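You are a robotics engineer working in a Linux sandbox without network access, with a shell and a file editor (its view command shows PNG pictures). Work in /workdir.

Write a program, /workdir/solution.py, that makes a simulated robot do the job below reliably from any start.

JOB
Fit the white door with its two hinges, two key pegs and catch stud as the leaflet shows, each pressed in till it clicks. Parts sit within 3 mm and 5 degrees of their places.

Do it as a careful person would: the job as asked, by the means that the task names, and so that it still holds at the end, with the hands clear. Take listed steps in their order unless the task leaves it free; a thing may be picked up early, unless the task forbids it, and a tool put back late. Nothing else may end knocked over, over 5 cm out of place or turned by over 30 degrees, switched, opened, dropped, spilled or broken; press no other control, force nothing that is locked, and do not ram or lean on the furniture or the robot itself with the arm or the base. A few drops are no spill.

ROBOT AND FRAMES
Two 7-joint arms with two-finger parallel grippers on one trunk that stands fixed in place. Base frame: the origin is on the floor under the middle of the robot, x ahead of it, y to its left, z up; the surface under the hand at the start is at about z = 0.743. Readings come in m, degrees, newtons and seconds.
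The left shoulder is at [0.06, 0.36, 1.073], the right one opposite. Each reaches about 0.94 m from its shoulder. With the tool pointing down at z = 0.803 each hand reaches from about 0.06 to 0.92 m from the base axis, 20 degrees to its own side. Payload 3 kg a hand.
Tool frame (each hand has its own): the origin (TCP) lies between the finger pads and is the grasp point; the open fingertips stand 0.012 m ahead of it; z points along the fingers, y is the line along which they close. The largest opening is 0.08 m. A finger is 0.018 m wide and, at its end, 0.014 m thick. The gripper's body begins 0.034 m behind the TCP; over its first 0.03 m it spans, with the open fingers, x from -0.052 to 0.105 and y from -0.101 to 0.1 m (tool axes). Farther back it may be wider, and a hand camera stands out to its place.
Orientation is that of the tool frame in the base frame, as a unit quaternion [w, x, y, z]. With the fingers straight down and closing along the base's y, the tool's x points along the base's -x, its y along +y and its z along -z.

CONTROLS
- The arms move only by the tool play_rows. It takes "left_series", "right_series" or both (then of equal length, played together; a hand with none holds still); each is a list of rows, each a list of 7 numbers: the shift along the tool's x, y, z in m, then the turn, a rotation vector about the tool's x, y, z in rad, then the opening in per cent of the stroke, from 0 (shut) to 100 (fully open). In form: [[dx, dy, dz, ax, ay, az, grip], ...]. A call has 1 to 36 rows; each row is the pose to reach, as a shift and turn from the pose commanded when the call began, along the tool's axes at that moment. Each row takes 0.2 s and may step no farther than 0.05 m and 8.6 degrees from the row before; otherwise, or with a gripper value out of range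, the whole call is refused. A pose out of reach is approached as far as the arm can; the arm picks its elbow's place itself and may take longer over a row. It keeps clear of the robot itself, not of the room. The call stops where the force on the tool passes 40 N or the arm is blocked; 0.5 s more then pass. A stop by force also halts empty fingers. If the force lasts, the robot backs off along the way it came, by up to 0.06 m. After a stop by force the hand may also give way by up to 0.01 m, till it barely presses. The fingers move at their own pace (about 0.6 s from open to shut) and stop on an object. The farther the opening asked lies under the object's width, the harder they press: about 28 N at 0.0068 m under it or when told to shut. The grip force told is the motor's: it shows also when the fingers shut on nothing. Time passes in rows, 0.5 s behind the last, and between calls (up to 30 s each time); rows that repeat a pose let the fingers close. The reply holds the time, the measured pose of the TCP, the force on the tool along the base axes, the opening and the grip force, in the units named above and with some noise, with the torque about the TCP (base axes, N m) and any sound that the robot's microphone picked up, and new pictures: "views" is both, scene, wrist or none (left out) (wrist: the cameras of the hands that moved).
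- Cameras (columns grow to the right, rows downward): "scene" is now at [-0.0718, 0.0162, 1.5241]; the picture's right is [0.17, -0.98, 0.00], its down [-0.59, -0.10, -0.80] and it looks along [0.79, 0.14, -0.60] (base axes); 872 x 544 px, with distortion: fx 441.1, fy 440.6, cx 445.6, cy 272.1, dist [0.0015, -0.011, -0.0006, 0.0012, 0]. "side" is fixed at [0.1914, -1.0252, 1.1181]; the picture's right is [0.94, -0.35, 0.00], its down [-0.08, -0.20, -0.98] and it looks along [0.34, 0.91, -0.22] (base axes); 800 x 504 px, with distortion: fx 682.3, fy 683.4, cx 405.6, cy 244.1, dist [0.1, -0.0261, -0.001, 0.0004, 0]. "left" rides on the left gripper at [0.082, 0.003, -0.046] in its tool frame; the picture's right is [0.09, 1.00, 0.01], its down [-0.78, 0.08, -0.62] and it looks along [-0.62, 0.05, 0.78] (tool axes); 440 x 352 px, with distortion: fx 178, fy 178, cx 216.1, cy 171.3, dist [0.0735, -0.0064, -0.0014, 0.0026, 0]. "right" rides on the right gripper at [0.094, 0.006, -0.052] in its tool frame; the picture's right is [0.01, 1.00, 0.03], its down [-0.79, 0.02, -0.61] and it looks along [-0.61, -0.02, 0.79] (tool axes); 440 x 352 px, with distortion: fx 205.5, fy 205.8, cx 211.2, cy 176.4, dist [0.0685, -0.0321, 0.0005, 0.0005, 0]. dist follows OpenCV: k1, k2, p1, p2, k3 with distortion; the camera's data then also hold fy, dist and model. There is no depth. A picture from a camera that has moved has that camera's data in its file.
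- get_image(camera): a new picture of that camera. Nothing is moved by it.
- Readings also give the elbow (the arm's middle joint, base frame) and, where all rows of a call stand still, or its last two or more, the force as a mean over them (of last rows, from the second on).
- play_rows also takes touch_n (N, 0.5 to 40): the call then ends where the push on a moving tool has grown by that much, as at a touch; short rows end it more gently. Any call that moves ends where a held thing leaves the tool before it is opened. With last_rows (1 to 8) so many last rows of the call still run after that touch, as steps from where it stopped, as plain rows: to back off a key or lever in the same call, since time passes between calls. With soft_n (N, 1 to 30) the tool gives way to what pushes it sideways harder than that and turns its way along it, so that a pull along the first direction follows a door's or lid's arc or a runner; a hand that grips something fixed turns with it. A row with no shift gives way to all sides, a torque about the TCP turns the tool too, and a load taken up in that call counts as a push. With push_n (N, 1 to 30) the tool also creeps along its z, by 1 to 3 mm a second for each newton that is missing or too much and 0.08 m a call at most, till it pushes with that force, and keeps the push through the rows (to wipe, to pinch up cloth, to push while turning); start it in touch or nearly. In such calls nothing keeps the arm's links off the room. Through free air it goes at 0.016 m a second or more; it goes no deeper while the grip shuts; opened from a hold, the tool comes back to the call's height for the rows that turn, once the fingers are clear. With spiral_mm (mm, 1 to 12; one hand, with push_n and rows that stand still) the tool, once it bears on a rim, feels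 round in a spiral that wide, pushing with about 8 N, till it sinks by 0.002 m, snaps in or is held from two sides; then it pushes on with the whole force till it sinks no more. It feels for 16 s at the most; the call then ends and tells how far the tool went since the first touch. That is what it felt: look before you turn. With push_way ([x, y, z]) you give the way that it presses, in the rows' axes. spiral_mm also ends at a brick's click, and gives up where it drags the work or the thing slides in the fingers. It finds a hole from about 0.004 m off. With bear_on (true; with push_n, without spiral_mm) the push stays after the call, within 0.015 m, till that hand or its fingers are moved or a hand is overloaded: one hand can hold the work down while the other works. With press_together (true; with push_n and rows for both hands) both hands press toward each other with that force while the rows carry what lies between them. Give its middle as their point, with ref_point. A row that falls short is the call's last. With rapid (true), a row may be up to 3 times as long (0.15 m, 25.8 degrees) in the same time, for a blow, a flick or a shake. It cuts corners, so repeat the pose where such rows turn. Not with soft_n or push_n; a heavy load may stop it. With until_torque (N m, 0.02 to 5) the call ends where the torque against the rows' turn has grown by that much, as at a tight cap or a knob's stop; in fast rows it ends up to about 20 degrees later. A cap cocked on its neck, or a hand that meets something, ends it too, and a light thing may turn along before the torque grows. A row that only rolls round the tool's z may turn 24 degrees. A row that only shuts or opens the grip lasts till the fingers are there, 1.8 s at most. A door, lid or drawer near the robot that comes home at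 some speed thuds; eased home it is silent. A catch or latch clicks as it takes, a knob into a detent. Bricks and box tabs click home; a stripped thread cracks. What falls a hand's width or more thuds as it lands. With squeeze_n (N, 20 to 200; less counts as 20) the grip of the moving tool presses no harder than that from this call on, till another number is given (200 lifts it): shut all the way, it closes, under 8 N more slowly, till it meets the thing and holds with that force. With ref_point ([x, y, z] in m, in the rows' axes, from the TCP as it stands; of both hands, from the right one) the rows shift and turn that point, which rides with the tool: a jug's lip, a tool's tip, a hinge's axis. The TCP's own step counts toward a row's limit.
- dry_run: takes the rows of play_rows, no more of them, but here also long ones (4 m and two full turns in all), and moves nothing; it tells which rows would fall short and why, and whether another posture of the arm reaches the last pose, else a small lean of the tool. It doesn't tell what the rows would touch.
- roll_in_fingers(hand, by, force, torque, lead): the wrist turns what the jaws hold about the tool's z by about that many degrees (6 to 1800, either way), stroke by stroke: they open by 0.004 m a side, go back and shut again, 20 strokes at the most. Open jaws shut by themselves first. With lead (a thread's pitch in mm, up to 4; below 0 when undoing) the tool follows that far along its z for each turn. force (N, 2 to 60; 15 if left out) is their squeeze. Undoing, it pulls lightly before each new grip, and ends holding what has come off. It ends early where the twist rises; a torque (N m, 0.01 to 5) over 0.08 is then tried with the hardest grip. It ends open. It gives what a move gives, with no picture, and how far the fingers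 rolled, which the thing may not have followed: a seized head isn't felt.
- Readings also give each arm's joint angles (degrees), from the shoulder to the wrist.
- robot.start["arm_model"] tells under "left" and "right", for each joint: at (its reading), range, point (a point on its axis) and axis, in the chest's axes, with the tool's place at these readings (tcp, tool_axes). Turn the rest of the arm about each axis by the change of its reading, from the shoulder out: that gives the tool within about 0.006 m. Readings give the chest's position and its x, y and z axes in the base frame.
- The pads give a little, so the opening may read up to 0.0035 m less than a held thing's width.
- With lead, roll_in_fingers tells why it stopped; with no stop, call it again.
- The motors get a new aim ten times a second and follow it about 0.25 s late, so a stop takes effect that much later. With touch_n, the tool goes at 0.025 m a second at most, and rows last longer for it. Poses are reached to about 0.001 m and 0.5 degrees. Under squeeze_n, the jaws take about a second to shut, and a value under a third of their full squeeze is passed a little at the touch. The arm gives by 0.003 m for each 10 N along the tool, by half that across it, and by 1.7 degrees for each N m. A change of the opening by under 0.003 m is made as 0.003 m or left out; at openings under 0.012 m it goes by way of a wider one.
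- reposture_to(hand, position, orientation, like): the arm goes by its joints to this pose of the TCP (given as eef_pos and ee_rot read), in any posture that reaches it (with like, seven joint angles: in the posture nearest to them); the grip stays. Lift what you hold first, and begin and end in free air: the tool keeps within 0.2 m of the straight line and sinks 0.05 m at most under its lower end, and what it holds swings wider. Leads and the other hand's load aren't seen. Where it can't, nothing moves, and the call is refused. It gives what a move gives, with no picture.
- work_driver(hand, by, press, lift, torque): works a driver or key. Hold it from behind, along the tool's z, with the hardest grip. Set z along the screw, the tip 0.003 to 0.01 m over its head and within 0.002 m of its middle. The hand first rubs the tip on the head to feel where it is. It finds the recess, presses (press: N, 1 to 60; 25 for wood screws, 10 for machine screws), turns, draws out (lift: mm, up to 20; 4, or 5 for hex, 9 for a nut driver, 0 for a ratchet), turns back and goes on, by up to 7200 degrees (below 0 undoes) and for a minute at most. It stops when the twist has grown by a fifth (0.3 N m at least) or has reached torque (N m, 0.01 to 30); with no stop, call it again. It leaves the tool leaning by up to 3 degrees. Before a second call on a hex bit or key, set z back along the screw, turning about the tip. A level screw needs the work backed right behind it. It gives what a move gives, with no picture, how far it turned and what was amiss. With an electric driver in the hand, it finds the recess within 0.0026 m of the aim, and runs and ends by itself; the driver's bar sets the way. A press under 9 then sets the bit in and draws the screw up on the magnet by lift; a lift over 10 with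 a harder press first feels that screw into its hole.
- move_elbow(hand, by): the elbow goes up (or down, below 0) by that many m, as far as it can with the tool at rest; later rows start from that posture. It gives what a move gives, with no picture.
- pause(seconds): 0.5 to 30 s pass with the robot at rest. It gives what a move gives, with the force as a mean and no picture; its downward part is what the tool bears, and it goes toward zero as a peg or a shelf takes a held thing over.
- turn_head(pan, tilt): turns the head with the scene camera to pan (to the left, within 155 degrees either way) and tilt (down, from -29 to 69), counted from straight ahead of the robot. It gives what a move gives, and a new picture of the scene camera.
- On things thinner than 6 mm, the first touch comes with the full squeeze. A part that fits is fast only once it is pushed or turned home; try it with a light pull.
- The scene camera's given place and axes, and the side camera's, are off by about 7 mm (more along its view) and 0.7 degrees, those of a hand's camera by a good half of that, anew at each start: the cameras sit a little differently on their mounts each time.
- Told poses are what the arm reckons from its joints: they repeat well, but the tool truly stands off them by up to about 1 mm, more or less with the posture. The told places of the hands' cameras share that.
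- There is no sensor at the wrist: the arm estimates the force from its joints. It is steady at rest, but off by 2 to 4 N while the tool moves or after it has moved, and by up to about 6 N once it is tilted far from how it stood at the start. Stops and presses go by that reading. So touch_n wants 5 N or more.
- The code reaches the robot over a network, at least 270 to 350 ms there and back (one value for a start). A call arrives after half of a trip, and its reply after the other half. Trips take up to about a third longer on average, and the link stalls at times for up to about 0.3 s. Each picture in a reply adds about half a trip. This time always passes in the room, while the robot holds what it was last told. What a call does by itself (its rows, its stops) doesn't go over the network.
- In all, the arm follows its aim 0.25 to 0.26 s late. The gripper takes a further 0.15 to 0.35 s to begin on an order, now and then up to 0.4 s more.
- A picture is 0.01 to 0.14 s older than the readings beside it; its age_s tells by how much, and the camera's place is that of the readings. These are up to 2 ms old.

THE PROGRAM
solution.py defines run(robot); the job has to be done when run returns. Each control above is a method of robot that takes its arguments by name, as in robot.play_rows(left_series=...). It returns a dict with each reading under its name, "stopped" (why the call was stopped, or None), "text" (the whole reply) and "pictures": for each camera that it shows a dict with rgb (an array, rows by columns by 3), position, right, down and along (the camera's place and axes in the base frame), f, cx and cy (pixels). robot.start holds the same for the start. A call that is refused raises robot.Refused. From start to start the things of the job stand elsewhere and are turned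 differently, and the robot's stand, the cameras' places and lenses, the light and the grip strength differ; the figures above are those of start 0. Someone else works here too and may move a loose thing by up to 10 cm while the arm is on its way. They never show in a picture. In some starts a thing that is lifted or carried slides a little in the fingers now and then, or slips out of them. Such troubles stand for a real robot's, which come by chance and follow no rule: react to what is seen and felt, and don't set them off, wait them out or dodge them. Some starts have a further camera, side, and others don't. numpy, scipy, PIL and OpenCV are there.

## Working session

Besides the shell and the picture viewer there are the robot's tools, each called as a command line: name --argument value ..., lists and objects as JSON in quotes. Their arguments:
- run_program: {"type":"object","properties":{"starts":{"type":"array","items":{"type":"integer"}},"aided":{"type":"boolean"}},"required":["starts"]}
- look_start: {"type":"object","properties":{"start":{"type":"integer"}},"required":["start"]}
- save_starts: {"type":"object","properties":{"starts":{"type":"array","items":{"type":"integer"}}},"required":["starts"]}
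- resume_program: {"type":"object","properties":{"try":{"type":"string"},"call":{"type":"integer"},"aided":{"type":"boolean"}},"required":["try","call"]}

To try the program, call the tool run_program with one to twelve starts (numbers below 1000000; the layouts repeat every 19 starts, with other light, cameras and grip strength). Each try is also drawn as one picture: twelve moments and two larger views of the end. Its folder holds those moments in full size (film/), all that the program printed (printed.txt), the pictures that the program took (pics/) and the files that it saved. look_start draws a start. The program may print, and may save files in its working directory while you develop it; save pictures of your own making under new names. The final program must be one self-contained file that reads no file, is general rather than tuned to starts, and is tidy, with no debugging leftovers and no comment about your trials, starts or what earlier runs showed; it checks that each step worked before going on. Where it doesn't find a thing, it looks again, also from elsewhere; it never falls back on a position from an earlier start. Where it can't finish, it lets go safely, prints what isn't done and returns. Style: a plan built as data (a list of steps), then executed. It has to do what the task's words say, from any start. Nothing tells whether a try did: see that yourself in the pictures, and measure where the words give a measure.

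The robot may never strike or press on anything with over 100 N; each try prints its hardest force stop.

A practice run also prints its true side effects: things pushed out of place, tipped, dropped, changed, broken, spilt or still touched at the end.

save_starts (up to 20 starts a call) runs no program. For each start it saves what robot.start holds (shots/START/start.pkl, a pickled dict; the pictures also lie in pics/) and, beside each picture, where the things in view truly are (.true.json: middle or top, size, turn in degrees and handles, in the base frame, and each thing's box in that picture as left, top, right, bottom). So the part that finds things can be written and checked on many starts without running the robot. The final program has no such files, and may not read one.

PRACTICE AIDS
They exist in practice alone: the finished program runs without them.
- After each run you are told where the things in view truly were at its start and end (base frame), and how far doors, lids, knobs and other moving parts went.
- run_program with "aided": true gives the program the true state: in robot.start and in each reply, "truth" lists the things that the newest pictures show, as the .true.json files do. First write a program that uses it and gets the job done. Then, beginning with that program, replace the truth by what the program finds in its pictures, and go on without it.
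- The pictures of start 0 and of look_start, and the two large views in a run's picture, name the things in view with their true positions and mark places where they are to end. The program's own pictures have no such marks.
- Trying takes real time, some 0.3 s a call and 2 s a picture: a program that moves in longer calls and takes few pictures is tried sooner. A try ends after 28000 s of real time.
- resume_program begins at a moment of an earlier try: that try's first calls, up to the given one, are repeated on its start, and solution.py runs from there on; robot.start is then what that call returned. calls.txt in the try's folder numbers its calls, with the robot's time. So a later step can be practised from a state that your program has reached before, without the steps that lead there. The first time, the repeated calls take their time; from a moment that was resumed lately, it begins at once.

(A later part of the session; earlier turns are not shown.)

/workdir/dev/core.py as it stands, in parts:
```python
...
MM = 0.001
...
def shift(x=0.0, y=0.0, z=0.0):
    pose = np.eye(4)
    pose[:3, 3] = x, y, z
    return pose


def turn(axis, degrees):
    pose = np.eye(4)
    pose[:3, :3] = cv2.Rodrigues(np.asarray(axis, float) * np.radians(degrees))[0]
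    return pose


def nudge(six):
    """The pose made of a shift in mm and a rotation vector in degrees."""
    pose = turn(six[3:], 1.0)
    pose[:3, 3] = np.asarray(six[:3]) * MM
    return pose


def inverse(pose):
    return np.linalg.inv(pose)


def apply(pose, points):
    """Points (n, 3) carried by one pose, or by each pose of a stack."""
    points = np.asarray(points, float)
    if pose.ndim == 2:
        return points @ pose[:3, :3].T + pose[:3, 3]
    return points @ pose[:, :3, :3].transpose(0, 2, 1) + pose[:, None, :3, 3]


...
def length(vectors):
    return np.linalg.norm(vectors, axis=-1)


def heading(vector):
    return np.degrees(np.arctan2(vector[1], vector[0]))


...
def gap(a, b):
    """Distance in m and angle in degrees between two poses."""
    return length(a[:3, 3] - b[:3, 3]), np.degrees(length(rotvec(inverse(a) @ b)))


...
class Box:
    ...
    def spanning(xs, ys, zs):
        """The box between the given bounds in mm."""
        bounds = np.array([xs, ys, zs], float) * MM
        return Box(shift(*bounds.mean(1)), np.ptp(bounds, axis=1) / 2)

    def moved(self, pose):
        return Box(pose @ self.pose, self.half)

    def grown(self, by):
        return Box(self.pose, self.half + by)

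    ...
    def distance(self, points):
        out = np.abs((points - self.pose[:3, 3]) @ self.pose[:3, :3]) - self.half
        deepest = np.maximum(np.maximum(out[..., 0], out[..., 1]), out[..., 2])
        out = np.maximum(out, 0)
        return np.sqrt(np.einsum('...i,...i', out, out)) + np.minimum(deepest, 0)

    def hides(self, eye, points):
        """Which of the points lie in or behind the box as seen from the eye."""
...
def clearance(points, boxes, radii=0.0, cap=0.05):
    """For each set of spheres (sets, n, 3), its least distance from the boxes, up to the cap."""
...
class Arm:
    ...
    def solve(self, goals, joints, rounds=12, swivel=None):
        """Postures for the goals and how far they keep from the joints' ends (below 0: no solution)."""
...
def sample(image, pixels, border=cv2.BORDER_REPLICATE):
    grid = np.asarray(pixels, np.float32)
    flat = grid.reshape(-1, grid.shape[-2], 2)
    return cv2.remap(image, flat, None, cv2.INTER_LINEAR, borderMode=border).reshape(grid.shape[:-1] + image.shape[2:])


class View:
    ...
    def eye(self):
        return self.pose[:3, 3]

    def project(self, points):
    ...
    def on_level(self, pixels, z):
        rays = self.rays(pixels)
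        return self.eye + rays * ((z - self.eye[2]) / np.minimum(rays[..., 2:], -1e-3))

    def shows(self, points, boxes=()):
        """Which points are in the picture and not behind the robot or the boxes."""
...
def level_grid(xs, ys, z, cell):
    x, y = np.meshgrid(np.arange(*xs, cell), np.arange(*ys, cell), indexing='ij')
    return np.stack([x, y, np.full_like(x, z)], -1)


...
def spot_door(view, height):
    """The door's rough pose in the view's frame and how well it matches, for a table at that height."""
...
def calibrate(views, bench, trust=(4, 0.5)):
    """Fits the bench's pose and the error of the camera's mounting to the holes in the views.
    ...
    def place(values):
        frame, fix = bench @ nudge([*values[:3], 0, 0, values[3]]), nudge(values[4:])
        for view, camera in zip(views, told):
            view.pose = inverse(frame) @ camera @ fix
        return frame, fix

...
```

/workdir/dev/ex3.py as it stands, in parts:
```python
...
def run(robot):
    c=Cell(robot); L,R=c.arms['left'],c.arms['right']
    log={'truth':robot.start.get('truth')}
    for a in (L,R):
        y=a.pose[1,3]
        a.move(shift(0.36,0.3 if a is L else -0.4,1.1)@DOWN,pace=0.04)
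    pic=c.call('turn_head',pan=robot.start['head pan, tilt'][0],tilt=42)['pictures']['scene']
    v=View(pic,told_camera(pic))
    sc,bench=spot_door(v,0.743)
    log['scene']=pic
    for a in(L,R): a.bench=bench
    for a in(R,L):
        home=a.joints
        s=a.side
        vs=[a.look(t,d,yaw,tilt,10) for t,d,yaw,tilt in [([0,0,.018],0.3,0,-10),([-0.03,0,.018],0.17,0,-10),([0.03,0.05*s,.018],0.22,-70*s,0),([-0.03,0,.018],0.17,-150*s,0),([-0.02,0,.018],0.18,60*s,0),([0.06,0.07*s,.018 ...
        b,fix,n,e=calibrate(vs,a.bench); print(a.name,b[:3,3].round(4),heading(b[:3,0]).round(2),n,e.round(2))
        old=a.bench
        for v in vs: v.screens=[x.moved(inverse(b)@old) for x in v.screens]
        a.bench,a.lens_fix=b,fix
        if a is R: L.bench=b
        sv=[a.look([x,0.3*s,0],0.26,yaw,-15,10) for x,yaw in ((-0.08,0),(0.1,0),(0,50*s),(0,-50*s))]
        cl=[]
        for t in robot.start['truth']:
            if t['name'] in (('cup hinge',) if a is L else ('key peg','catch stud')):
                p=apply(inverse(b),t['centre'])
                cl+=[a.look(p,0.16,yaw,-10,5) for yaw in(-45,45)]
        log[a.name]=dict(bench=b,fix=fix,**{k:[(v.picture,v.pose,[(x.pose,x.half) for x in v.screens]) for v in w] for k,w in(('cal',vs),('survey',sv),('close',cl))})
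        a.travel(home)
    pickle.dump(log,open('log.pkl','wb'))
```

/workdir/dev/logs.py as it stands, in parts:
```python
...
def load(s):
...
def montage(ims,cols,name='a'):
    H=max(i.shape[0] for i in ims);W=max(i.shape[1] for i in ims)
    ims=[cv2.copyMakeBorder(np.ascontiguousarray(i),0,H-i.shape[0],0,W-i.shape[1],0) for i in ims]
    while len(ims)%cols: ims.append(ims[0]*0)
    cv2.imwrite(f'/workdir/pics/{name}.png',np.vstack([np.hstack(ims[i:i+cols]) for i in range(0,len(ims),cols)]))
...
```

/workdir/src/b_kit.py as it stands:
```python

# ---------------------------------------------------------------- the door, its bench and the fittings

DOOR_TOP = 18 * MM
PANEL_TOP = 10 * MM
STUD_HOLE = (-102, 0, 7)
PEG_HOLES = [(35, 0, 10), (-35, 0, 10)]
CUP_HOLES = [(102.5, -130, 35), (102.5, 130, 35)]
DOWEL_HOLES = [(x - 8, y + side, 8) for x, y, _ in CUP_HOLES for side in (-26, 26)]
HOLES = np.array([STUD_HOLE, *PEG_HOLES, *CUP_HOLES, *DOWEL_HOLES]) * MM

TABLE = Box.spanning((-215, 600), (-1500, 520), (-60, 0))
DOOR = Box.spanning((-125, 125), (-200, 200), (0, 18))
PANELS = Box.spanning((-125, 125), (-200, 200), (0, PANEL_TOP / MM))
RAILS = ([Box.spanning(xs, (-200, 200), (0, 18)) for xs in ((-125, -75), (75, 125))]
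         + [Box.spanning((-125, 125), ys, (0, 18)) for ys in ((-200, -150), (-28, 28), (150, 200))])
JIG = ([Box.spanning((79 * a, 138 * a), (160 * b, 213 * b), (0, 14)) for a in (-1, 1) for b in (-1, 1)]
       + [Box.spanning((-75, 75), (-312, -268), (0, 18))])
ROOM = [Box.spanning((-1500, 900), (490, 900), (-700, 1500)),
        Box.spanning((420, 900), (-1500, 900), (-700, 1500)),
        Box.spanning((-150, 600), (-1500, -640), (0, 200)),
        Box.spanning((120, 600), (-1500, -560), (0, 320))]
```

View /workdir/pics/a.png

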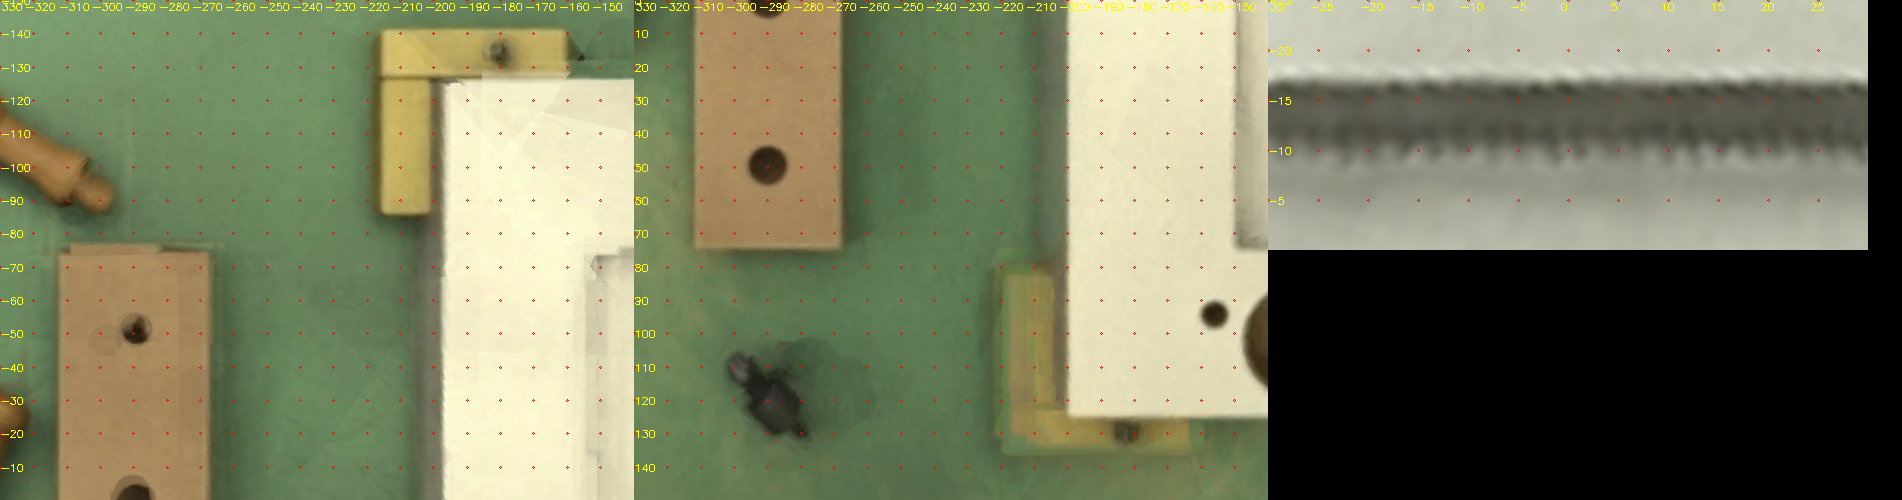

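```bash
cd /workdir/src; python3 - <<'E'
s=open('b_kit.py').read()
s=s.replace("Box.spanning((79 * a, 138 * a), (160 * b, 213 * b), (0, 14))","Box.spanning((86 * a, 141 * a), (161 * b, 216 * b), (0, 11.5))")
s+='''LEAFLET_LEAN = 27
LEAFLET = Box.spanning((0, 150), (-210, 210), (0, 297)).moved(turn(Y, LEAFLET_LEAN))


def turned_pieces(profile, x=0.0, y=0.0):
    """The convex pieces of a round body with the given (height, diameter) profile in mm."""
    angles = np.linspace(0, 2 * np.pi, 20, endpoint=False)
    rings = [np.stack([x + d / 2 * np.cos(angles), y + d / 2 * np.sin(angles), z + 0 * angles], 1) * MM
             for z, d in profile]
    return [np.vstack(pair) for pair in zip(rings, rings[1:]) if pair[0][0, 2] != pair[1][0, 2]]


@dataclass(eq=False)
class Kind:
    """A kind of fitting. Its rests are the poses in which it can stay on a level top, the usual one first."""
    name: str
    hand: str
    pieces: list
    rests: list
    tall: float
    sunk: float

    def __post_init__(self):
        self.points = np.vstack(self.pieces)
        self.middle = np.array([0, 0, self.tall / 2])
        self.boxes = [Box(shift(*(p.min(0) + p.max(0)) / 2), np.ptp(p, axis=0) / 2) for p in self.pieces]
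        centred = [rest @ shift(*-self.middle) for rest in self.rests]
        self.rests = [shift(z=-apply(rest, self.points)[:, 2].min()) @ rest for rest in centred]

    def resting(self, x, y, yaw, rest=0):
        return shift(x, y, floor_at(x, y)) @ turn(Z, yaw) @ self.rests[rest]

    def seat(self, hole):
        return shift(hole[0] * MM, hole[1] * MM, DOOR_TOP - self.sunk)


def floor_at(x, y):
    """Height of what lies under that place."""
    tops = [box.pose[2, 3] + box.half[2] for box in (PANELS, *RAILS, *JIG)
            if box.distance(np.array([x, y, MM])) < 0]
    return max(tops, default=0.0)


STUD = Kind('catch stud', 'right',
            turned_pieces([(0, 3.7), (2, 6.7), (11, 6.7), (11, 16), (22.5, 16), (22.5, 6.5), (27, 6.5),
                           (30, 10.5), (37, 3)]),
            [turn(Y, -90)], 37 * MM, 11 * MM)
PEG = Kind('key peg', 'right',
           turned_pieces([(0, 6), (2.5, 9.7), (11, 9.7), (11, 18), (16, 18), (21, 13), (41, 13), (46, 21),
                          (49.5, 21), (53, 13)]),
           [turn(Y, -87.3), turn(Y, 180)], 53 * MM, 11 * MM)
HINGE = Kind('cup hinge', 'left',
             [Box.spanning((0.5, 15.5), (-8.5, 8.5), (26, 87)).corners(),
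              Box.spanning((3, 13), (-6, 6), (13, 26)).corners(),
              np.vstack([p for y in (-26, 26) for p in turned_pieces([(11.5, 16), (13, 16)], -8, y)]),
              *turned_pieces([(0, 31), (2, 34), (13, 34)]),
              *[np.vstack(turned_pieces([(2.5, 5), (4.5, 7.5), (11.5, 7.5)], -8, y)) for y in (-26, 26)]],
             [turn(Y, -102), np.eye(4), turn(Z, 180) @ turn(Y, 91)], 87 * MM, 11.5 * MM)


@dataclass(eq=False)
class Part:
    kind: Kind
    pose: np.ndarray
    rest: int = 0
    score: float = 0.0

    @property
    def middle(self):
        return apply(self.pose, self.kind.middle)

    def boxes(self):
        return [box.moved(self.pose) for box in self.kind.boxes]

'''
open('b_kit.py','w').write(s)
E
cat > e_find.py <<'E'

# ---------------------------------------------------------------- finding the fittings

def ramp(values, zero, one):
    return np.clip((values - zero) / (one - zero), 0, 1)


def door_white(views):
    """The colour that the door has in these views, scaled to a green of one."""
    points = level_grid((-0.11, 0.11), (-0.19, 0.19), DOOR_TOP, 0.01).reshape(-1, 3)
    colours = np.vstack([sample(view.rgb, view.project(points))[view.shows(points)] for view in views])
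    colours = colours[colours.max(1) <= max(240, np.quantile(colours.max(1), 0.1))]
    return np.median((colours + 1) / (colours[:, 1:2] + 1), axis=0)


def read_cues(view, white, covers):
    """Tells for each pixel whether bare table or door is expected there, and how much it looks like each kind."""
    size = tuple(int(n) for n in view.size)
    pixels = np.stack(np.meshgrid(np.arange(0.5, size[0], 2), np.arange(0.5, size[1], 2)), -1)
    low, high = view.on_level(pixels, 0), view.on_level(pixels, DOOR_TOP)
    door = DOOR.distance(high - 0.005 * Z) < -0.002
    for x, y, bore in HOLES:
        door &= length(high[..., :2] - (x, y)) > bore / 2 + 0.002
    table = ((low[..., 0] > TABLE_FRONT + 0.004) & (low[..., 0] < 0.4) & (np.abs(low[..., 1] + 0.1) < 0.595)
             & ~DOOR.grown(0.002).hides(view.eye, low))
    ground = np.where(door[..., None], high, low)
    bare = view.shows(ground, [box.grown(0.002) for box in (*JIG, *covers)])
    door, table = (cv2.resize((zone & bare).astype(np.uint8), size, interpolation=cv2.INTER_NEAREST) > 0
                   for zone in (door, table))
    colour = cv2.GaussianBlur(view.rgb, (0, 0), 0.6) / white.astype(np.float32) + 6
    red, tone = np.log(colour[..., 0] / colour[..., 1]), np.ones(door.shape, np.float32)
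    grey = np.zeros_like(tone)
    for zone in (door, table):
        if zone.sum() > 200:
            level = np.where(zone, colour[..., 1] / np.median(colour[zone, 1]), 1)
            small = np.clip(100 * level[::4, ::4], 0, 255).astype(np.uint8)
            nearest = ndimage.distance_transform_edt(~zone[::4, ::4], return_distances=False, return_indices=True)
            small = cv2.medianBlur(np.where(zone[::4, ::4], small, cv2.medianBlur(small, 21)[tuple(nearest)]), 25)
            tone[zone] = (100 * level / np.maximum(cv2.resize(small, size), 1))[zone]
    if table.sum() > 200:
        grey = table * ramp(red / min(np.median(red[table]), -0.15), 0.65, 0.25)
    wood, dark = ramp(red, 0.06, 0.22), ramp(tone, 0.75, 0.45)
    other = ramp(red, 0.34, 0.22)
    view.known = (door | table).astype(np.float32)
    view.cues = {PEG: wood,
                 STUD: np.maximum(dark, grey * ramp(tone, 1.0, 0.8)) * (1 - wood),
                 HINGE: np.maximum.reduce([grey, ramp(tone, 1.3, 1.7), dark * (0.5 + 0.5 * door)]) * other}


def outline(view, kind, pose, count=90):
    """Points on the part's outline in the view (in the part's frame), with their outward normals in the picture."""
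    starts, ends, normals, owners, planes = [], [], [], [], []
    corners = np.split(view.project(apply(pose, kind.points)), np.cumsum([len(p) for p in kind.pieces])[:-1])
    for k, (piece, pixels) in enumerate(zip(kind.pieces, corners)):
        hull = cv2.convexHull(pixels.astype(np.float32), returnPoints=False).ravel()
        sides = pixels[np.roll(hull, -1)] - pixels[hull]
        starts.append(piece[hull])
        ends.append(piece[np.roll(hull, -1)])
        normals.append(sides[:, ::-1] * (1, -1))
        owners.append(np.full(len(hull), k))
        outward = normals[-1] / (length(sides)[:, None] + 1e-9)
        planes.append((outward, (outward * pixels[hull]).sum(1)))
    starts, ends, normals, owners = (np.concatenate(x) for x in (starts, ends, normals, owners))
    run = np.cumsum(length(normals))
    marks = np.linspace(0, run[-1], 3 * count, endpoint=False)
    side = np.searchsorted(run, marks, side='right')
    share = 1 - (run[side] - marks) / length(normals[side])
    points = starts[side] + share[:, None] * (ends[side] - starts[side])
    pixels, keep = view.project(apply(pose, points)), np.ones(len(points), bool)
    for k, (outward, offsets) in enumerate(planes):
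        keep &= (owners[side] == k) | ((pixels @ outward.T - offsets).max(1) > 0.15)
    return points[keep], (normals[side] / length(normals[side])[:, None])[keep]


def trace(view, kind, pose, covers, reach, by_colour):
    """Seeks the part's true outline across the expected one.

    Returns the outline's points and normals, where each was found, how clear its edge is and how well its colours fit.
    """
    points, normals = outline(view, kind, pose)
    toward = view.eye - apply(pose, kind.middle)
    seen = view.shows(apply(pose, points) + 0.02 * toward, covers)
    points, normals = points[seen], normals[seen]
    if len(points) < 8:
        return None
    reach = max(reach * view.focus[0] / length(toward), 1.5)
    steps = 0.5 * np.arange(-int(2 * reach) - 6, int(2 * reach) + 7)
    lines = view.project(apply(pose, points))[:, None] + steps[:, None] * normals[:, None]
    along = normals[:, None, ::-1] * (1, -1)
    colours = np.log(np.mean([sample(view.rgb, lines + k * along) for k in (-1, 0, 1)], axis=0) + 60)
    edge = length(ndimage.gaussian_filter1d(colours, 1.2, axis=1, order=1)) / 0.03
    known = sample(view.known, lines)
    cue = (sample(view.cues[kind].astype(np.float32), lines) - 0.5) * known
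    contrast = ndimage.correlate1d(cue, [1] * 6 + [0] + [-1] * 6, axis=1, mode='nearest') / 6
    merit = np.tanh(edge / 3) * (1 + 0.6 * contrast) + by_colour * contrast
    merit *= np.exp(-0.5 * (steps / reach) ** 2) * (np.abs(steps) <= reach)
    rows, k = np.arange(len(points)), merit.argmax(1).clip(2, len(steps) - 3)
    k += np.stack([edge[rows, k + n] for n in (-1, 0, 1)]).argmax(0) - 1
    before, peak, after = (edge[rows, k + n] for n in (-1, 0, 1))
    finer = np.clip((after - before) / (2 * np.maximum(2 * peak - before - after, 1e-6)), -1, 1)
    found = lines[rows, k] + 0.5 * finer[:, None] * normals
    return points, normals, found, np.tanh(peak), contrast[:, len(steps) // 2], seen.mean()


def fit_part(views, part, covers, freedom, frame=None, reaches=(6, 4, 2.5, 1.5)):
    """Moves the part till its outline matches the views.

    `freedom` tells how far (mm, degrees) it may go along and about the axes of `frame`.
    """
    frame = shift(*part.middle) if frame is None else frame
    freedom, local = np.array(freedom, float), inverse(frame) @ part.pose
    free, values = np.flatnonzero(freedom), np.zeros(6)

    def misfit(values):
        pose = frame @ nudge(values) @ local
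        return np.concatenate([((view.project(apply(pose, t[0])) - t[2]) * t[1]).sum(1) for view, t in traces])

    for reach in reaches:
        pose = frame @ nudge(values) @ local
        traces = [(view, trace(view, part.kind, pose, covers, reach * MM, 0.2 * max(reach - 2, 0))) for view in views]
        traces = [(view, t) for view, t in traces if t]
        if not traces:
            return Part(part.kind, part.pose, part.rest, 0.0)
        clear = np.concatenate([t[3] for _, t in traces])
        errors = misfit(values)
        slopes = np.stack([(misfit(values + 0.1 * np.eye(6)[k]) - errors) / 0.1 for k in free], 1)
        change, prior = np.zeros(len(free)), 1 / freedom[free] ** 2
        for scale in (1, 0.6, 0.4, 0.3):
            weights = clear / (1 + ((errors + slopes @ change) / (scale * reach)) ** 2)
            change = -np.linalg.solve((slopes.T * weights) @ slopes + np.diag(prior),
                                      (slopes.T * weights) @ errors + prior * values[free])
        values[free] += change
    on_edge = np.mean(clear * np.exp(-0.5 * (misfit(values) / 0.6) ** 2))
    in_colour = np.concatenate([t[4] for _, t in traces]).mean()
    amount = min(1.0, sum(t[5] for _, t in traces) / 0.6)
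    return Part(part.kind, frame @ nudge(values) @ local, part.rest, amount * (on_edge + in_colour) / 2)


def likely_places(views, kind, xs, ys, count):
    """The resting parts that best explain the colours seen within these bounds."""
    cell, pad = 0.002, 0.06
    grid = level_grid((xs[0] - pad, xs[1] + pad), (ys[0] - pad, ys[1] + pad), 0, cell)
    grid[DOOR.distance(grid + MM * Z) < 0, 2] = (PANEL_TOP + DOOR_TOP) / 2
    places = []
    for rest, pose in enumerate(kind.rests):
        standing = abs(pose[2, 2]) > 0.9
        total, weight = 0, 0.7
        for height in (0.1, 0.5, 0.8) if standing else (0.55,):
            points = grid + height * apply(pose, kind.points)[:, 2].max() * Z
            for view in views:
                pixels = view.project(points)
                known = sample(view.known, pixels, cv2.BORDER_CONSTANT)
                total, weight = total + known * sample(view.cues[kind].astype(np.float32), pixels), weight + known
        yaws, matches = range(0, 360, 30 if standing else 10), []
        for yaw in yaws:
            shape = np.zeros((61, 61), np.uint8)
            for piece in kind.pieces[:1] if standing and kind is HINGE else kind.pieces:
                corners = (apply(turn(Z, yaw) @ pose, piece)[:, 1::-1] + pad) / cell
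                cv2.fillConvexPoly(shape, cv2.convexHull((16 * corners).astype(np.int32)), 1, shift=4)
            ring = cv2.dilate(shape, np.ones((7, 7))) - shape
            stencil = (shape / shape.sum() - 0.7 * ring / ring.sum()).astype(np.float32)
            matches.append(cv2.matchTemplate(total / weight, stencil, cv2.TM_CCORR))
        best, best_yaw = np.max(matches, axis=0), np.argmax(matches, axis=0)
        peaks = np.argwhere((best == ndimage.maximum_filter(best, 9)) & (best > 0.15))
        for i, j in sorted(peaks, key=lambda ij: -best[tuple(ij)])[:count]:
            x, y = grid[i, j, :2] + pad
            flips = (0, 180) if not standing else (0, 60, 120, 180, 240, 300) if kind is HINGE else (0,)
            places += [Part(kind, kind.resting(x, y, yaws[best_yaw[i, j]] + flip, rest), rest) for flip in flips]
    return places


def overlap(a, b):
    """Whether two parts would have to share their room."""
    cores = [np.vstack([apply(box.pose, np.outer((-0.6, 0, 0.6), Z * box.half)) for box in part.boxes()])
             for part in (a, b)]
    return min(clearance(cores[0][None], b.boxes())[0], clearance(cores[1][None], a.boxes())[0]) < -MM


def find_parts(views, kinds, xs, ys, covers, count=4):
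    """The resting parts of these kinds within the bounds, the clearest first."""
    fits = []
    for kind in kinds:
        for guess in likely_places(views, kind, xs, ys, count):
            near = sorted((view for view in views if view.shows(guess.middle)),
                          key=lambda view: length(view.eye - guess.middle))
            fits.append(fit_part(near[:4], guess, covers, (10, 10, 1, 0, 0, 25)))
    parts = []
    for part in sorted(fits, key=lambda part: -part.score):
        if part.score > LEAST_SCORE and not any(overlap(part, other) for other in parts):
            parts.append(part)
    return parts


def find_leaflet(views):
    """The pose of the middle of the leaflet's lower edge."""
    board = turn(Y, LEAFLET_LEAN)
    rim = [((0, y, 0), -Z) for y in np.linspace(-0.2, 0.2, 21)]
    rim += [((0, 0.21 * side, z), side * Y) for z in np.linspace(0.01, 0.2, 8) for side in (-1, 1)]
    points, outward = (np.array(x, float) for x in zip(*rim))
    whites = [np.log(view.rgb.min(2) + 30) for view in views]

    def merit(guesses, width):
        poses = np.array([shift(x, y) @ turn(Z, yaw) @ board for x, y, yaw in guesses])
        inside, outside = (apply(poses, points + s * width * outward) for s in (-1, 1))
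        total = 0
        for view, white in zip(views, whites):
            seen = view.shows(apply(poses, points), [DOOR.grown(0.002)]) & ~DOOR.hides(view.eye, outside)
            step = sample(white, view.project(inside)) - sample(white, view.project(outside))
            total = total + (seen * np.clip(step, -0.5, 0.5)).sum(1)
        return total

    best = np.array([0.23, 0, 0])
    for counts, steps in (((11, 5, 6), (0.01, 0.04, 3)), ((2, 5, 2), (0.004, 0.008, 1)), ((2, 2, 2), (0.001, 0.003, 0.3))):
        guesses = best + np.array(list(itertools.product(*(range(-n, n + 1) for n in counts)))) * steps
        best = guesses[merit(guesses, 0.002 + steps[0]).argmax()]
    return shift(*best[:2]) @ turn(Z, best[2])

E
sed -i 's/^TABLE = Box.spanning((-215, 600)/TABLE_FRONT = -0.215\nLEAST_SCORE = 0.2\nTABLE = Box.spanning((-215, 600)/' b_kit.py
cd ..; cat src/[a-e]_*.py > dev/core.py; cd dev; cat >> logs.py <<'E'
def draw(v,parts,r=55,sc=3,covers=()):
    c=v.project(parts[0].middle)
    M=np.array([[sc,0,sc*(r-c[0])],[0,sc,sc*(r-c[1])]])
    im=cv2.warpAffine(np.ascontiguousarray(v.picture['rgb'][:,:,::-1]),M,(2*r*sc,2*r*sc),flags=cv2.INTER_CUBIC)
    for p,col in zip(parts,[(0,0,255),(255,255,0),(255,0,255)]):
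        pts,_=outline(v,p.kind,p.pose); P=apply(p.pose,pts); P=P[v.shows(P,covers)]
        for q in v.project(P):
            q=((q-c+r)*sc).round().astype(int)
            if (q>=0).all() and (q<2*r*sc).all(): im[q[1],q[0]]=col; im[q[1],q[0]-1]=col
    return im
E
cat > t_find.py <<'E'
from logs import *
import time,sys
ims=[];cu=[]
for s in S:
    log=load(s)
    t=time.time(); lf=find_leaflet([v for h in('left','right') for v in (log[h]['cal'][0],log[h]['survey'][1])])
    print('start',s,'leaflet',lf[:2,3].round(3),heading(lf[:3,0]).round(1),round(time.time()-t,1))
    for h,kinds,ys in(('right',[STUD,PEG],(-0.5,0.0)),('left',[HINGE],(0,0.5))):
        d=log[h]; w=door_white(d['cal']); t=time.time()
        cov=[LEAFLET.moved(lf)]
        for v in d['survey']+d['close']: v.screens=[b.grown(0.002) for b in v.screens]; read_cues(v,w,cov)
        t1=time.time()
        ps=find_parts(d['survey'],kinds,(-0.21,0.28),ys,cov+JIG+RAILS)
        t2=time.time()
        tr=[(x['name'],apply(inverse(d['bench']),x['centre'])) for x in log['truth'] if x['name'] in [k.name for k in kinds]]
        out=''
        for p in ps:
            k=np.argmin([length(c-p.middle)+(n!=p.kind.name) for n,c in tr])
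            f=fit_part(d['close'][2*k:2*k+2],p,cov+JIG+RAILS,(10,10,2,0,0,25))
            ok=length(tr[k][1]-p.middle)<0.006
            out+=f" | {p.kind.name[-4:]}{p.rest} {p.score:.2f}"+(f" {f.score:.2f} {((f.middle-tr[k][1])/MM).round(1)} {gap(f.pose,p.pose)[1]:.0f}" if ok else ' FALSE')
            if ok and s in(0,2,13,14): ims+=[draw(v,[f],50,2) for v in d['close'][2*k:2*k+2]]
        print('  ',round(t1-t,1),round(t2-t1,1),out)
        if s in(2,14):
            v=d['survey'][0]; cu+=[v.picture['rgb'][...,::-1],(np.stack([v.cues[k] for k in(STUD,HINGE,PEG)],-1)*v.known[...,None]*255+(1-v.known[...,None])*80).astype(np.uint8)]
montage(ims,10,'a'); montage(cu,4,'b')
E
python3 t_find.py
```

```text
start 0 leaflet [ 0.175 -0.077] -2.6 1.1
   1.0 0.6  | stud0 0.76 0.80 [ 0.4 -0.3 -0.4] 0 |  peg0 0.76 0.79 [0.6 0.5 0.3] 0 |  peg0 0.71 0.75 [0.4 0.2 1.3] 0 | stud0 0.25 FALSE | stud0 0.22 FALSE
   0.8 1.2  | inge0 0.52 0.47 [-0.1 -0.1 -0.9] 0 | inge0 0.45 0.52 [ 0.4 -0.7 -1.2] 0
start 1 leaflet [ 0.223 -0.029] 3.7 1.1
   1.0 0.6  | stud0 0.74 0.76 [ 0.6  0.1 -1.7] 0 |  peg0 0.74 0.68 [ 0.9  0.1 -1.4] 0 |  peg0 0.67 0.73 [ 0.3  0.7 -1.9] 1 | stud0 0.35 FALSE | stud0 0.30 FALSE | stud0 0.24 FALSE
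   0.8 1.3  | inge0 0.51 0.42 [ 0.5  0.3 -1. ] 1 | inge0 0.47 0.46 [ 1.4  0.6 -0.8] 1 | inge2 0.22 FALSE
start 2 leaflet [ 0.175 -0.018] 6.4 1.1
   1.0 0.8  |  peg0 0.77 0.71 [ 0.4 -0.   0.5] 1 | stud0 0.74 0.78 [-0.1  0.1 -0.9] 1 |  peg0 0.68 0.61 [-0.   0.4  0.1] 1 | stud0 0.27 FALSE | stud0 0.26 FALSE
   0.8 1.3  | inge0 0.50 0.44 [ 1.  -0.7 -1.3] 0 | inge0 0.40 0.43 [ 0.2 -0.1  0.2] 1
start 3 leaflet [ 0.204 -0.035] 4.3 1.0
   1.0 0.7  | stud0 0.84 0.83 [ 0.5  0.8 -0.5] 1 |  peg0 0.76 0.79 [ 0.3  0.3 -1.5] 0 |  peg0 0.69 0.73 [ 0.1  0.7 -2. ] 1 | stud0 0.27 FALSE | stud0 0.27 FALSE | stud0 0.21 FALSE
   0.8 1.5  | inge0 0.52 0.46 [ 3.3 -1.7 -3.5] 0 | inge0 0.49 0.41 [ 0.7  0.7 -1.6] 0
start 4 leaflet [ 0.223 -0.056] 2.6 1.1
   1.0 0.6  | stud0 0.62 0.58 [-0.2  0.4 -0.6] 0 |  peg0 0.56 0.64 [ 0.3  1.  -1. ] 0 |  peg0 0.50 0.57 [ 0.1 -0.1 -0.4] 1 | stud0 0.30 FALSE
   0.8 1.3  | inge0 0.51 0.44 [ 0.   0.3 -0.3] 0 | inge0 0.50 0.47 [ 1.3  0.3 -0.1] 1
start 5 leaflet [ 0.175 -0.053] -0.4 1.0
   1.0 0.6  |  peg0 0.80 0.82 [ 0.5  0.2 -0.3] 0 |  peg0 0.76 0.83 [ 0.8  0.7 -2.2] 0 | stud0 0.74 0.75 [ 0.4  0.5 -0.6] 0 |  peg1 0.41 FALSE | stud0 0.27 FALSE | stud0 0.24 FALSE | stud0 0.20 FALSE
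   0.8 1.3  | inge0 0.49 0.41 [-0.1 -1.3  0.9] 0 | inge0 0.34 0.33 [ 1.9  3.2 -0.5] 2
start 6 leaflet [0.224 0.109] -3.4 1.1
   1.0 0.6  |  peg0 0.68 0.78 [-0.2  1.5  0.3] 1 | stud0 0.68 0.57 [0.1 1.  0.9] 2 |  peg0 0.64 0.70 [-0.3  0.9  0. ] 0 |  peg1 0.36 FALSE |  peg1 0.27 FALSE | stud0 0.24 FALSE | stud0 0.23 FALSE
   0.8 1.4  | inge0 0.50 0.42 [ 2.5 -0.8 -0.4] 0 | inge0 0.50 0.44 [2.6 0.3 1. ] 0
start 7 leaflet [0.219 0.043] 0.4 1.0
   1.1 0.5  |  peg0 0.85 0.83 [ 1.6 -0.3 -0.8] 0 | stud0 0.77 0.77 [ 0.4 -0.2  0.4] 1 |  peg0 0.71 0.74 [ 0.  -0.1 -1.7] 0 | stud0 0.24 FALSE | stud0 0.24 FALSE
   0.9 1.5  | inge0 0.50 0.48 [ 1.3 -0.9 -1.2] 1 | inge0 0.43 0.37 [ 0.  -1.3  0.1] 1
start 9 leaflet [ 0.189 -0.011] -12.0 1.1
   1.0 0.8  | stud0 0.75 0.68 [ 0.2  0.7 -1.5] 0 |  peg0 0.71 0.78 [ 0.4  0.3 -0.8] 0 |  peg0 0.68 0.71 [ 0.2 -0.6 -0.3] 1 | stud0 0.28 FALSE | stud0 0.27 FALSE
   0.8 1.3  | inge0 0.49 0.47 [-0.4 -0.2 -1.4] 1 | inge0 0.39 0.33 [-1.3 -0.9  0.7] 1 | inge1 0.20 FALSE
start 12 leaflet [ 0.165 -0.027] 1.3 1.0
   1.0 0.6  | stud0 0.77 0.69 [0.9 0.1 0.9] 0 |  peg0 0.70 0.77 [-0.5 -0.4  1.2] 0 |  peg0 0.62 0.65 [0.7 0.5 0.4] 0 | stud0 0.20 FALSE
   0.8 1.1  | inge0 0.50 0.44 [-0.8 -0.8  2.2] 1 | inge0 0.45 0.33 [-0.1  0.3 -0.1] 0
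start 13 leaflet [ 0.21  -0.091] -9.4 1.0
   1.0 0.7  |  peg0 0.73 0.69 [ 1.7  0.6 -0.4] 0 |  peg0 0.72 0.76 [-0.1  1.4 -0.6] 0 | stud0 0.67 0.60 [ 0.1  0.8 -0.1] 1 | stud0 0.30 FALSE | stud0 0.22 FALSE |  peg1 0.21 FALSE
   0.8 1.2  | inge0 0.55 0.46 [ 0.2  0.4 -2.3] 0 | inge0 0.45 0.44 [ 0.8 -1.1 -1.5] 0
start 14 leaflet [ 0.226 -0.032] 9.4 1.1
   1.0 0.6  |  peg0 0.84 0.75 [ 0.2 -1.5  1.2] 0 |  peg0 0.75 0.74 [ 0.3 -1.5  1.3] 0 | stud0 0.73 0.71 [-0.6 -0.8  0.6] 0 | stud0 0.35 FALSE
   0.8 1.4  | inge0 0.51 0.41 [ 1.6 -0.1  1.1] 0 | inge0 0.42 0.30 [ 4.4 -1.   1. ] 3
start 15 leaflet [ 0.217 -0.011] -1.4 1.0
   1.0 0.6  | stud0 0.82 0.82 [-1.   0.1  1.6] 1 |  peg0 0.70 0.72 [-0.5 -1.  -1.3] 1 |  peg0 0.65 0.76 [ 0.1 -0.3 -0.8] 1 | stud0 0.32 FALSE |  peg1 0.25 FALSE | stud0 0.23 FALSE
   0.8 1.4  | inge0 0.47 0.42 [-0.3  0.2 -1.9] 1 | inge0 0.46 0.43 [ 1.1  0.2 -2.6] 1
```

View /workdir/pics/a.png

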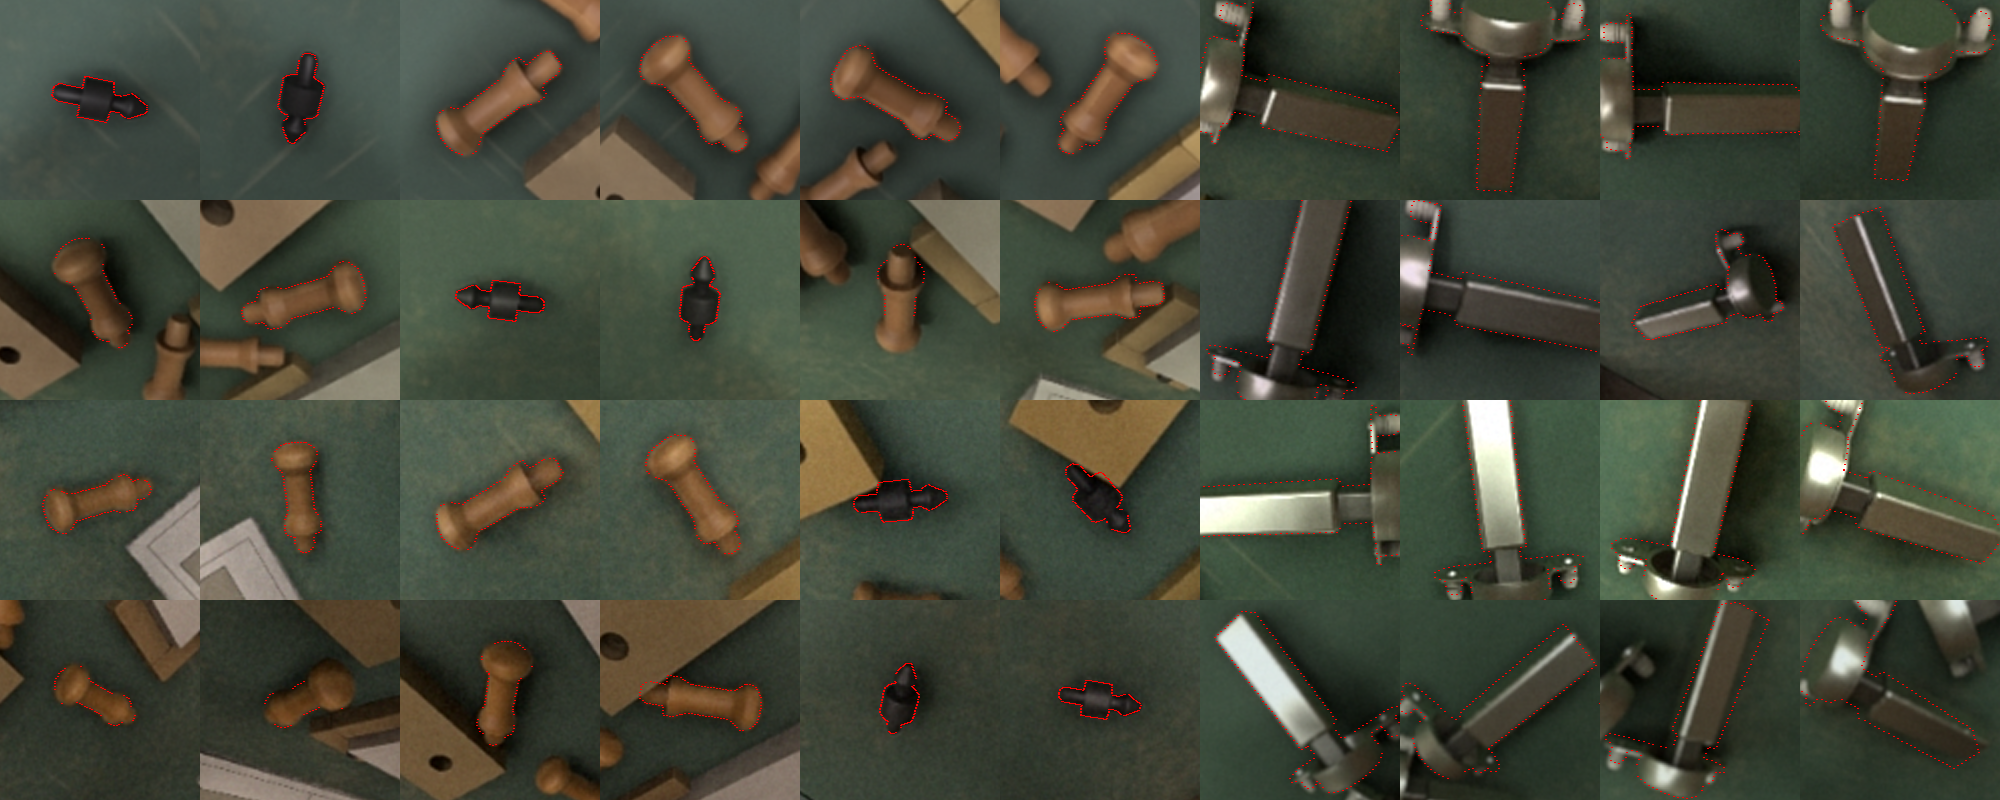

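View /workdir/pics/b.png

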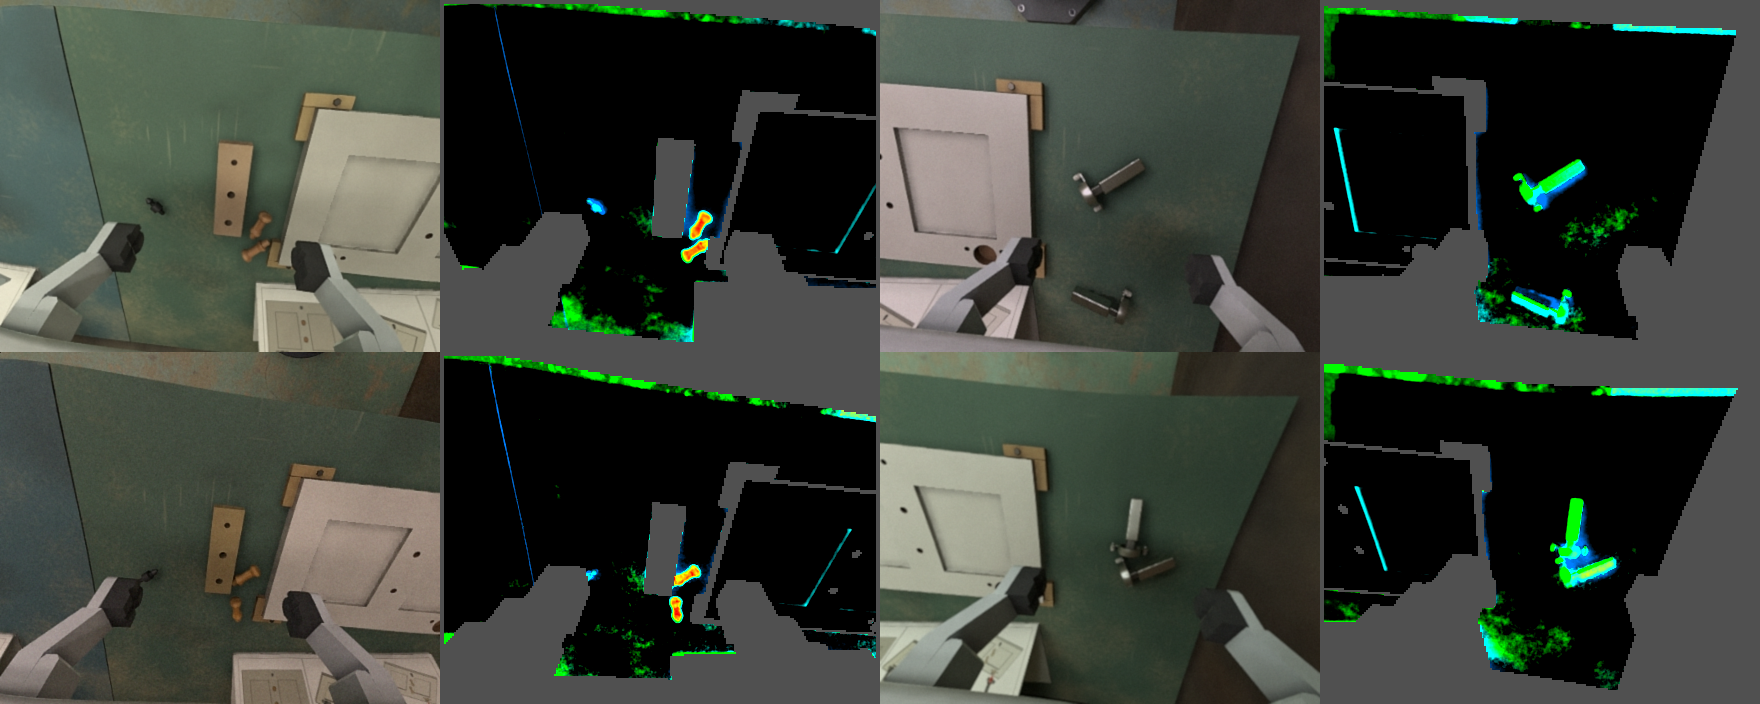

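```bash
cd /workdir; python3 - <<'E'
import re
s=open('src/b_kit.py').read()
s=s.replace("TABLE_FRONT = -0.215","TABLE_FRONT = -0.2").replace("(-215, 600)","(-205, 600)")
s=s.replace("""    sunk: float

""","""    sunk: float
    creased: bool = False

""")
s=s.replace("87 * MM, 11.5 * MM)","87 * MM, 11.5 * MM, creased=True)")
s=s.replace("    hand: str\n","").replace(", 'right',\n",",\n").replace(", 'left',\n",",\n")
open('src/b_kit.py','w').write(s)
s=open('src/e_find.py').read()
old=s[s.index("def outline("):s.index("def trace(")]
new='''def outline(view, kind, pose, count=270):
    """Points on the part's outline in the view (in the part's frame), with their outward normals in the picture."""
    corners = np.split(view.project(apply(pose, kind.points)), np.cumsum([len(p) for p in kind.pieces])[:-1])
    shapes = list(zip(range(len(corners)), kind.pieces, corners))
    if kind.creased:
        bar = kind.boxes[0]
        eye = apply(inverse(pose @ bar.pose), view.eye)
        facing = np.abs(eye) > bar.half + 0.2 * length(eye)
        axis = np.argmax(np.where(facing, np.sign(eye) * pose[2, :3], -2))
        face = np.sign(kind.pieces[0][:, axis] - bar.pose[axis, 3]) == np.sign(eye[axis])
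        shapes.append((0, kind.pieces[0][face], corners[0][face]))
    starts, ends, normals, owners, planes = [], [], [], [], []
    for k, piece, pixels in shapes:
        hull = cv2.convexHull(pixels.astype(np.float32), returnPoints=False).ravel()
        sides = pixels[np.roll(hull, -1)] - pixels[hull]
        starts.append(piece[hull])
        ends.append(piece[np.roll(hull, -1)])
        normals.append(sides[:, ::-1] * (1, -1))
        owners.append(np.full(len(hull), k))
        outward = normals[-1] / (length(sides)[:, None] + 1e-9)
        planes.append((k, outward, (outward * pixels[hull]).sum(1)))
    starts, ends, normals, owners = (np.concatenate(x) for x in (starts, ends, normals, owners))
    run = np.cumsum(length(normals))
    marks = np.linspace(0, run[-1], count, endpoint=False)
    side = np.searchsorted(run, marks, side='right')
    share = 1 - (run[side] - marks) / length(normals[side])
    points = starts[side] + share[:, None] * (ends[side] - starts[side])
    pixels, keep = view.project(apply(pose, points)), np.ones(len(points), bool)
    for k, outward, offsets in planes:
        keep &= (owners[side] == k) | ((pixels @ outward.T - offsets).max(1) > 0.15)
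    return points[keep], (normals[side] / length(normals[side])[:, None])[keep]


'''
s=s.replace(old,new)
open('src/e_find.py','w').write(s)
s=open('dev/ex3.py').read()
s=s.replace("sc,bench=spot_door(v,0.743)","sc,bench=spot_door(v,0.743); bench=calibrate([v],bench,(7,0.7))[0]")
open('dev/ex3.py','w').write(s)
E
cat src/[a-e]_*.py dev/ex3.py > solution.py; cat src/[a-e]_*.py > dev/core.py; sed -i 's/^S=.*/S=list(range(19))/' dev/logs.py
```

```text
(no output)
```

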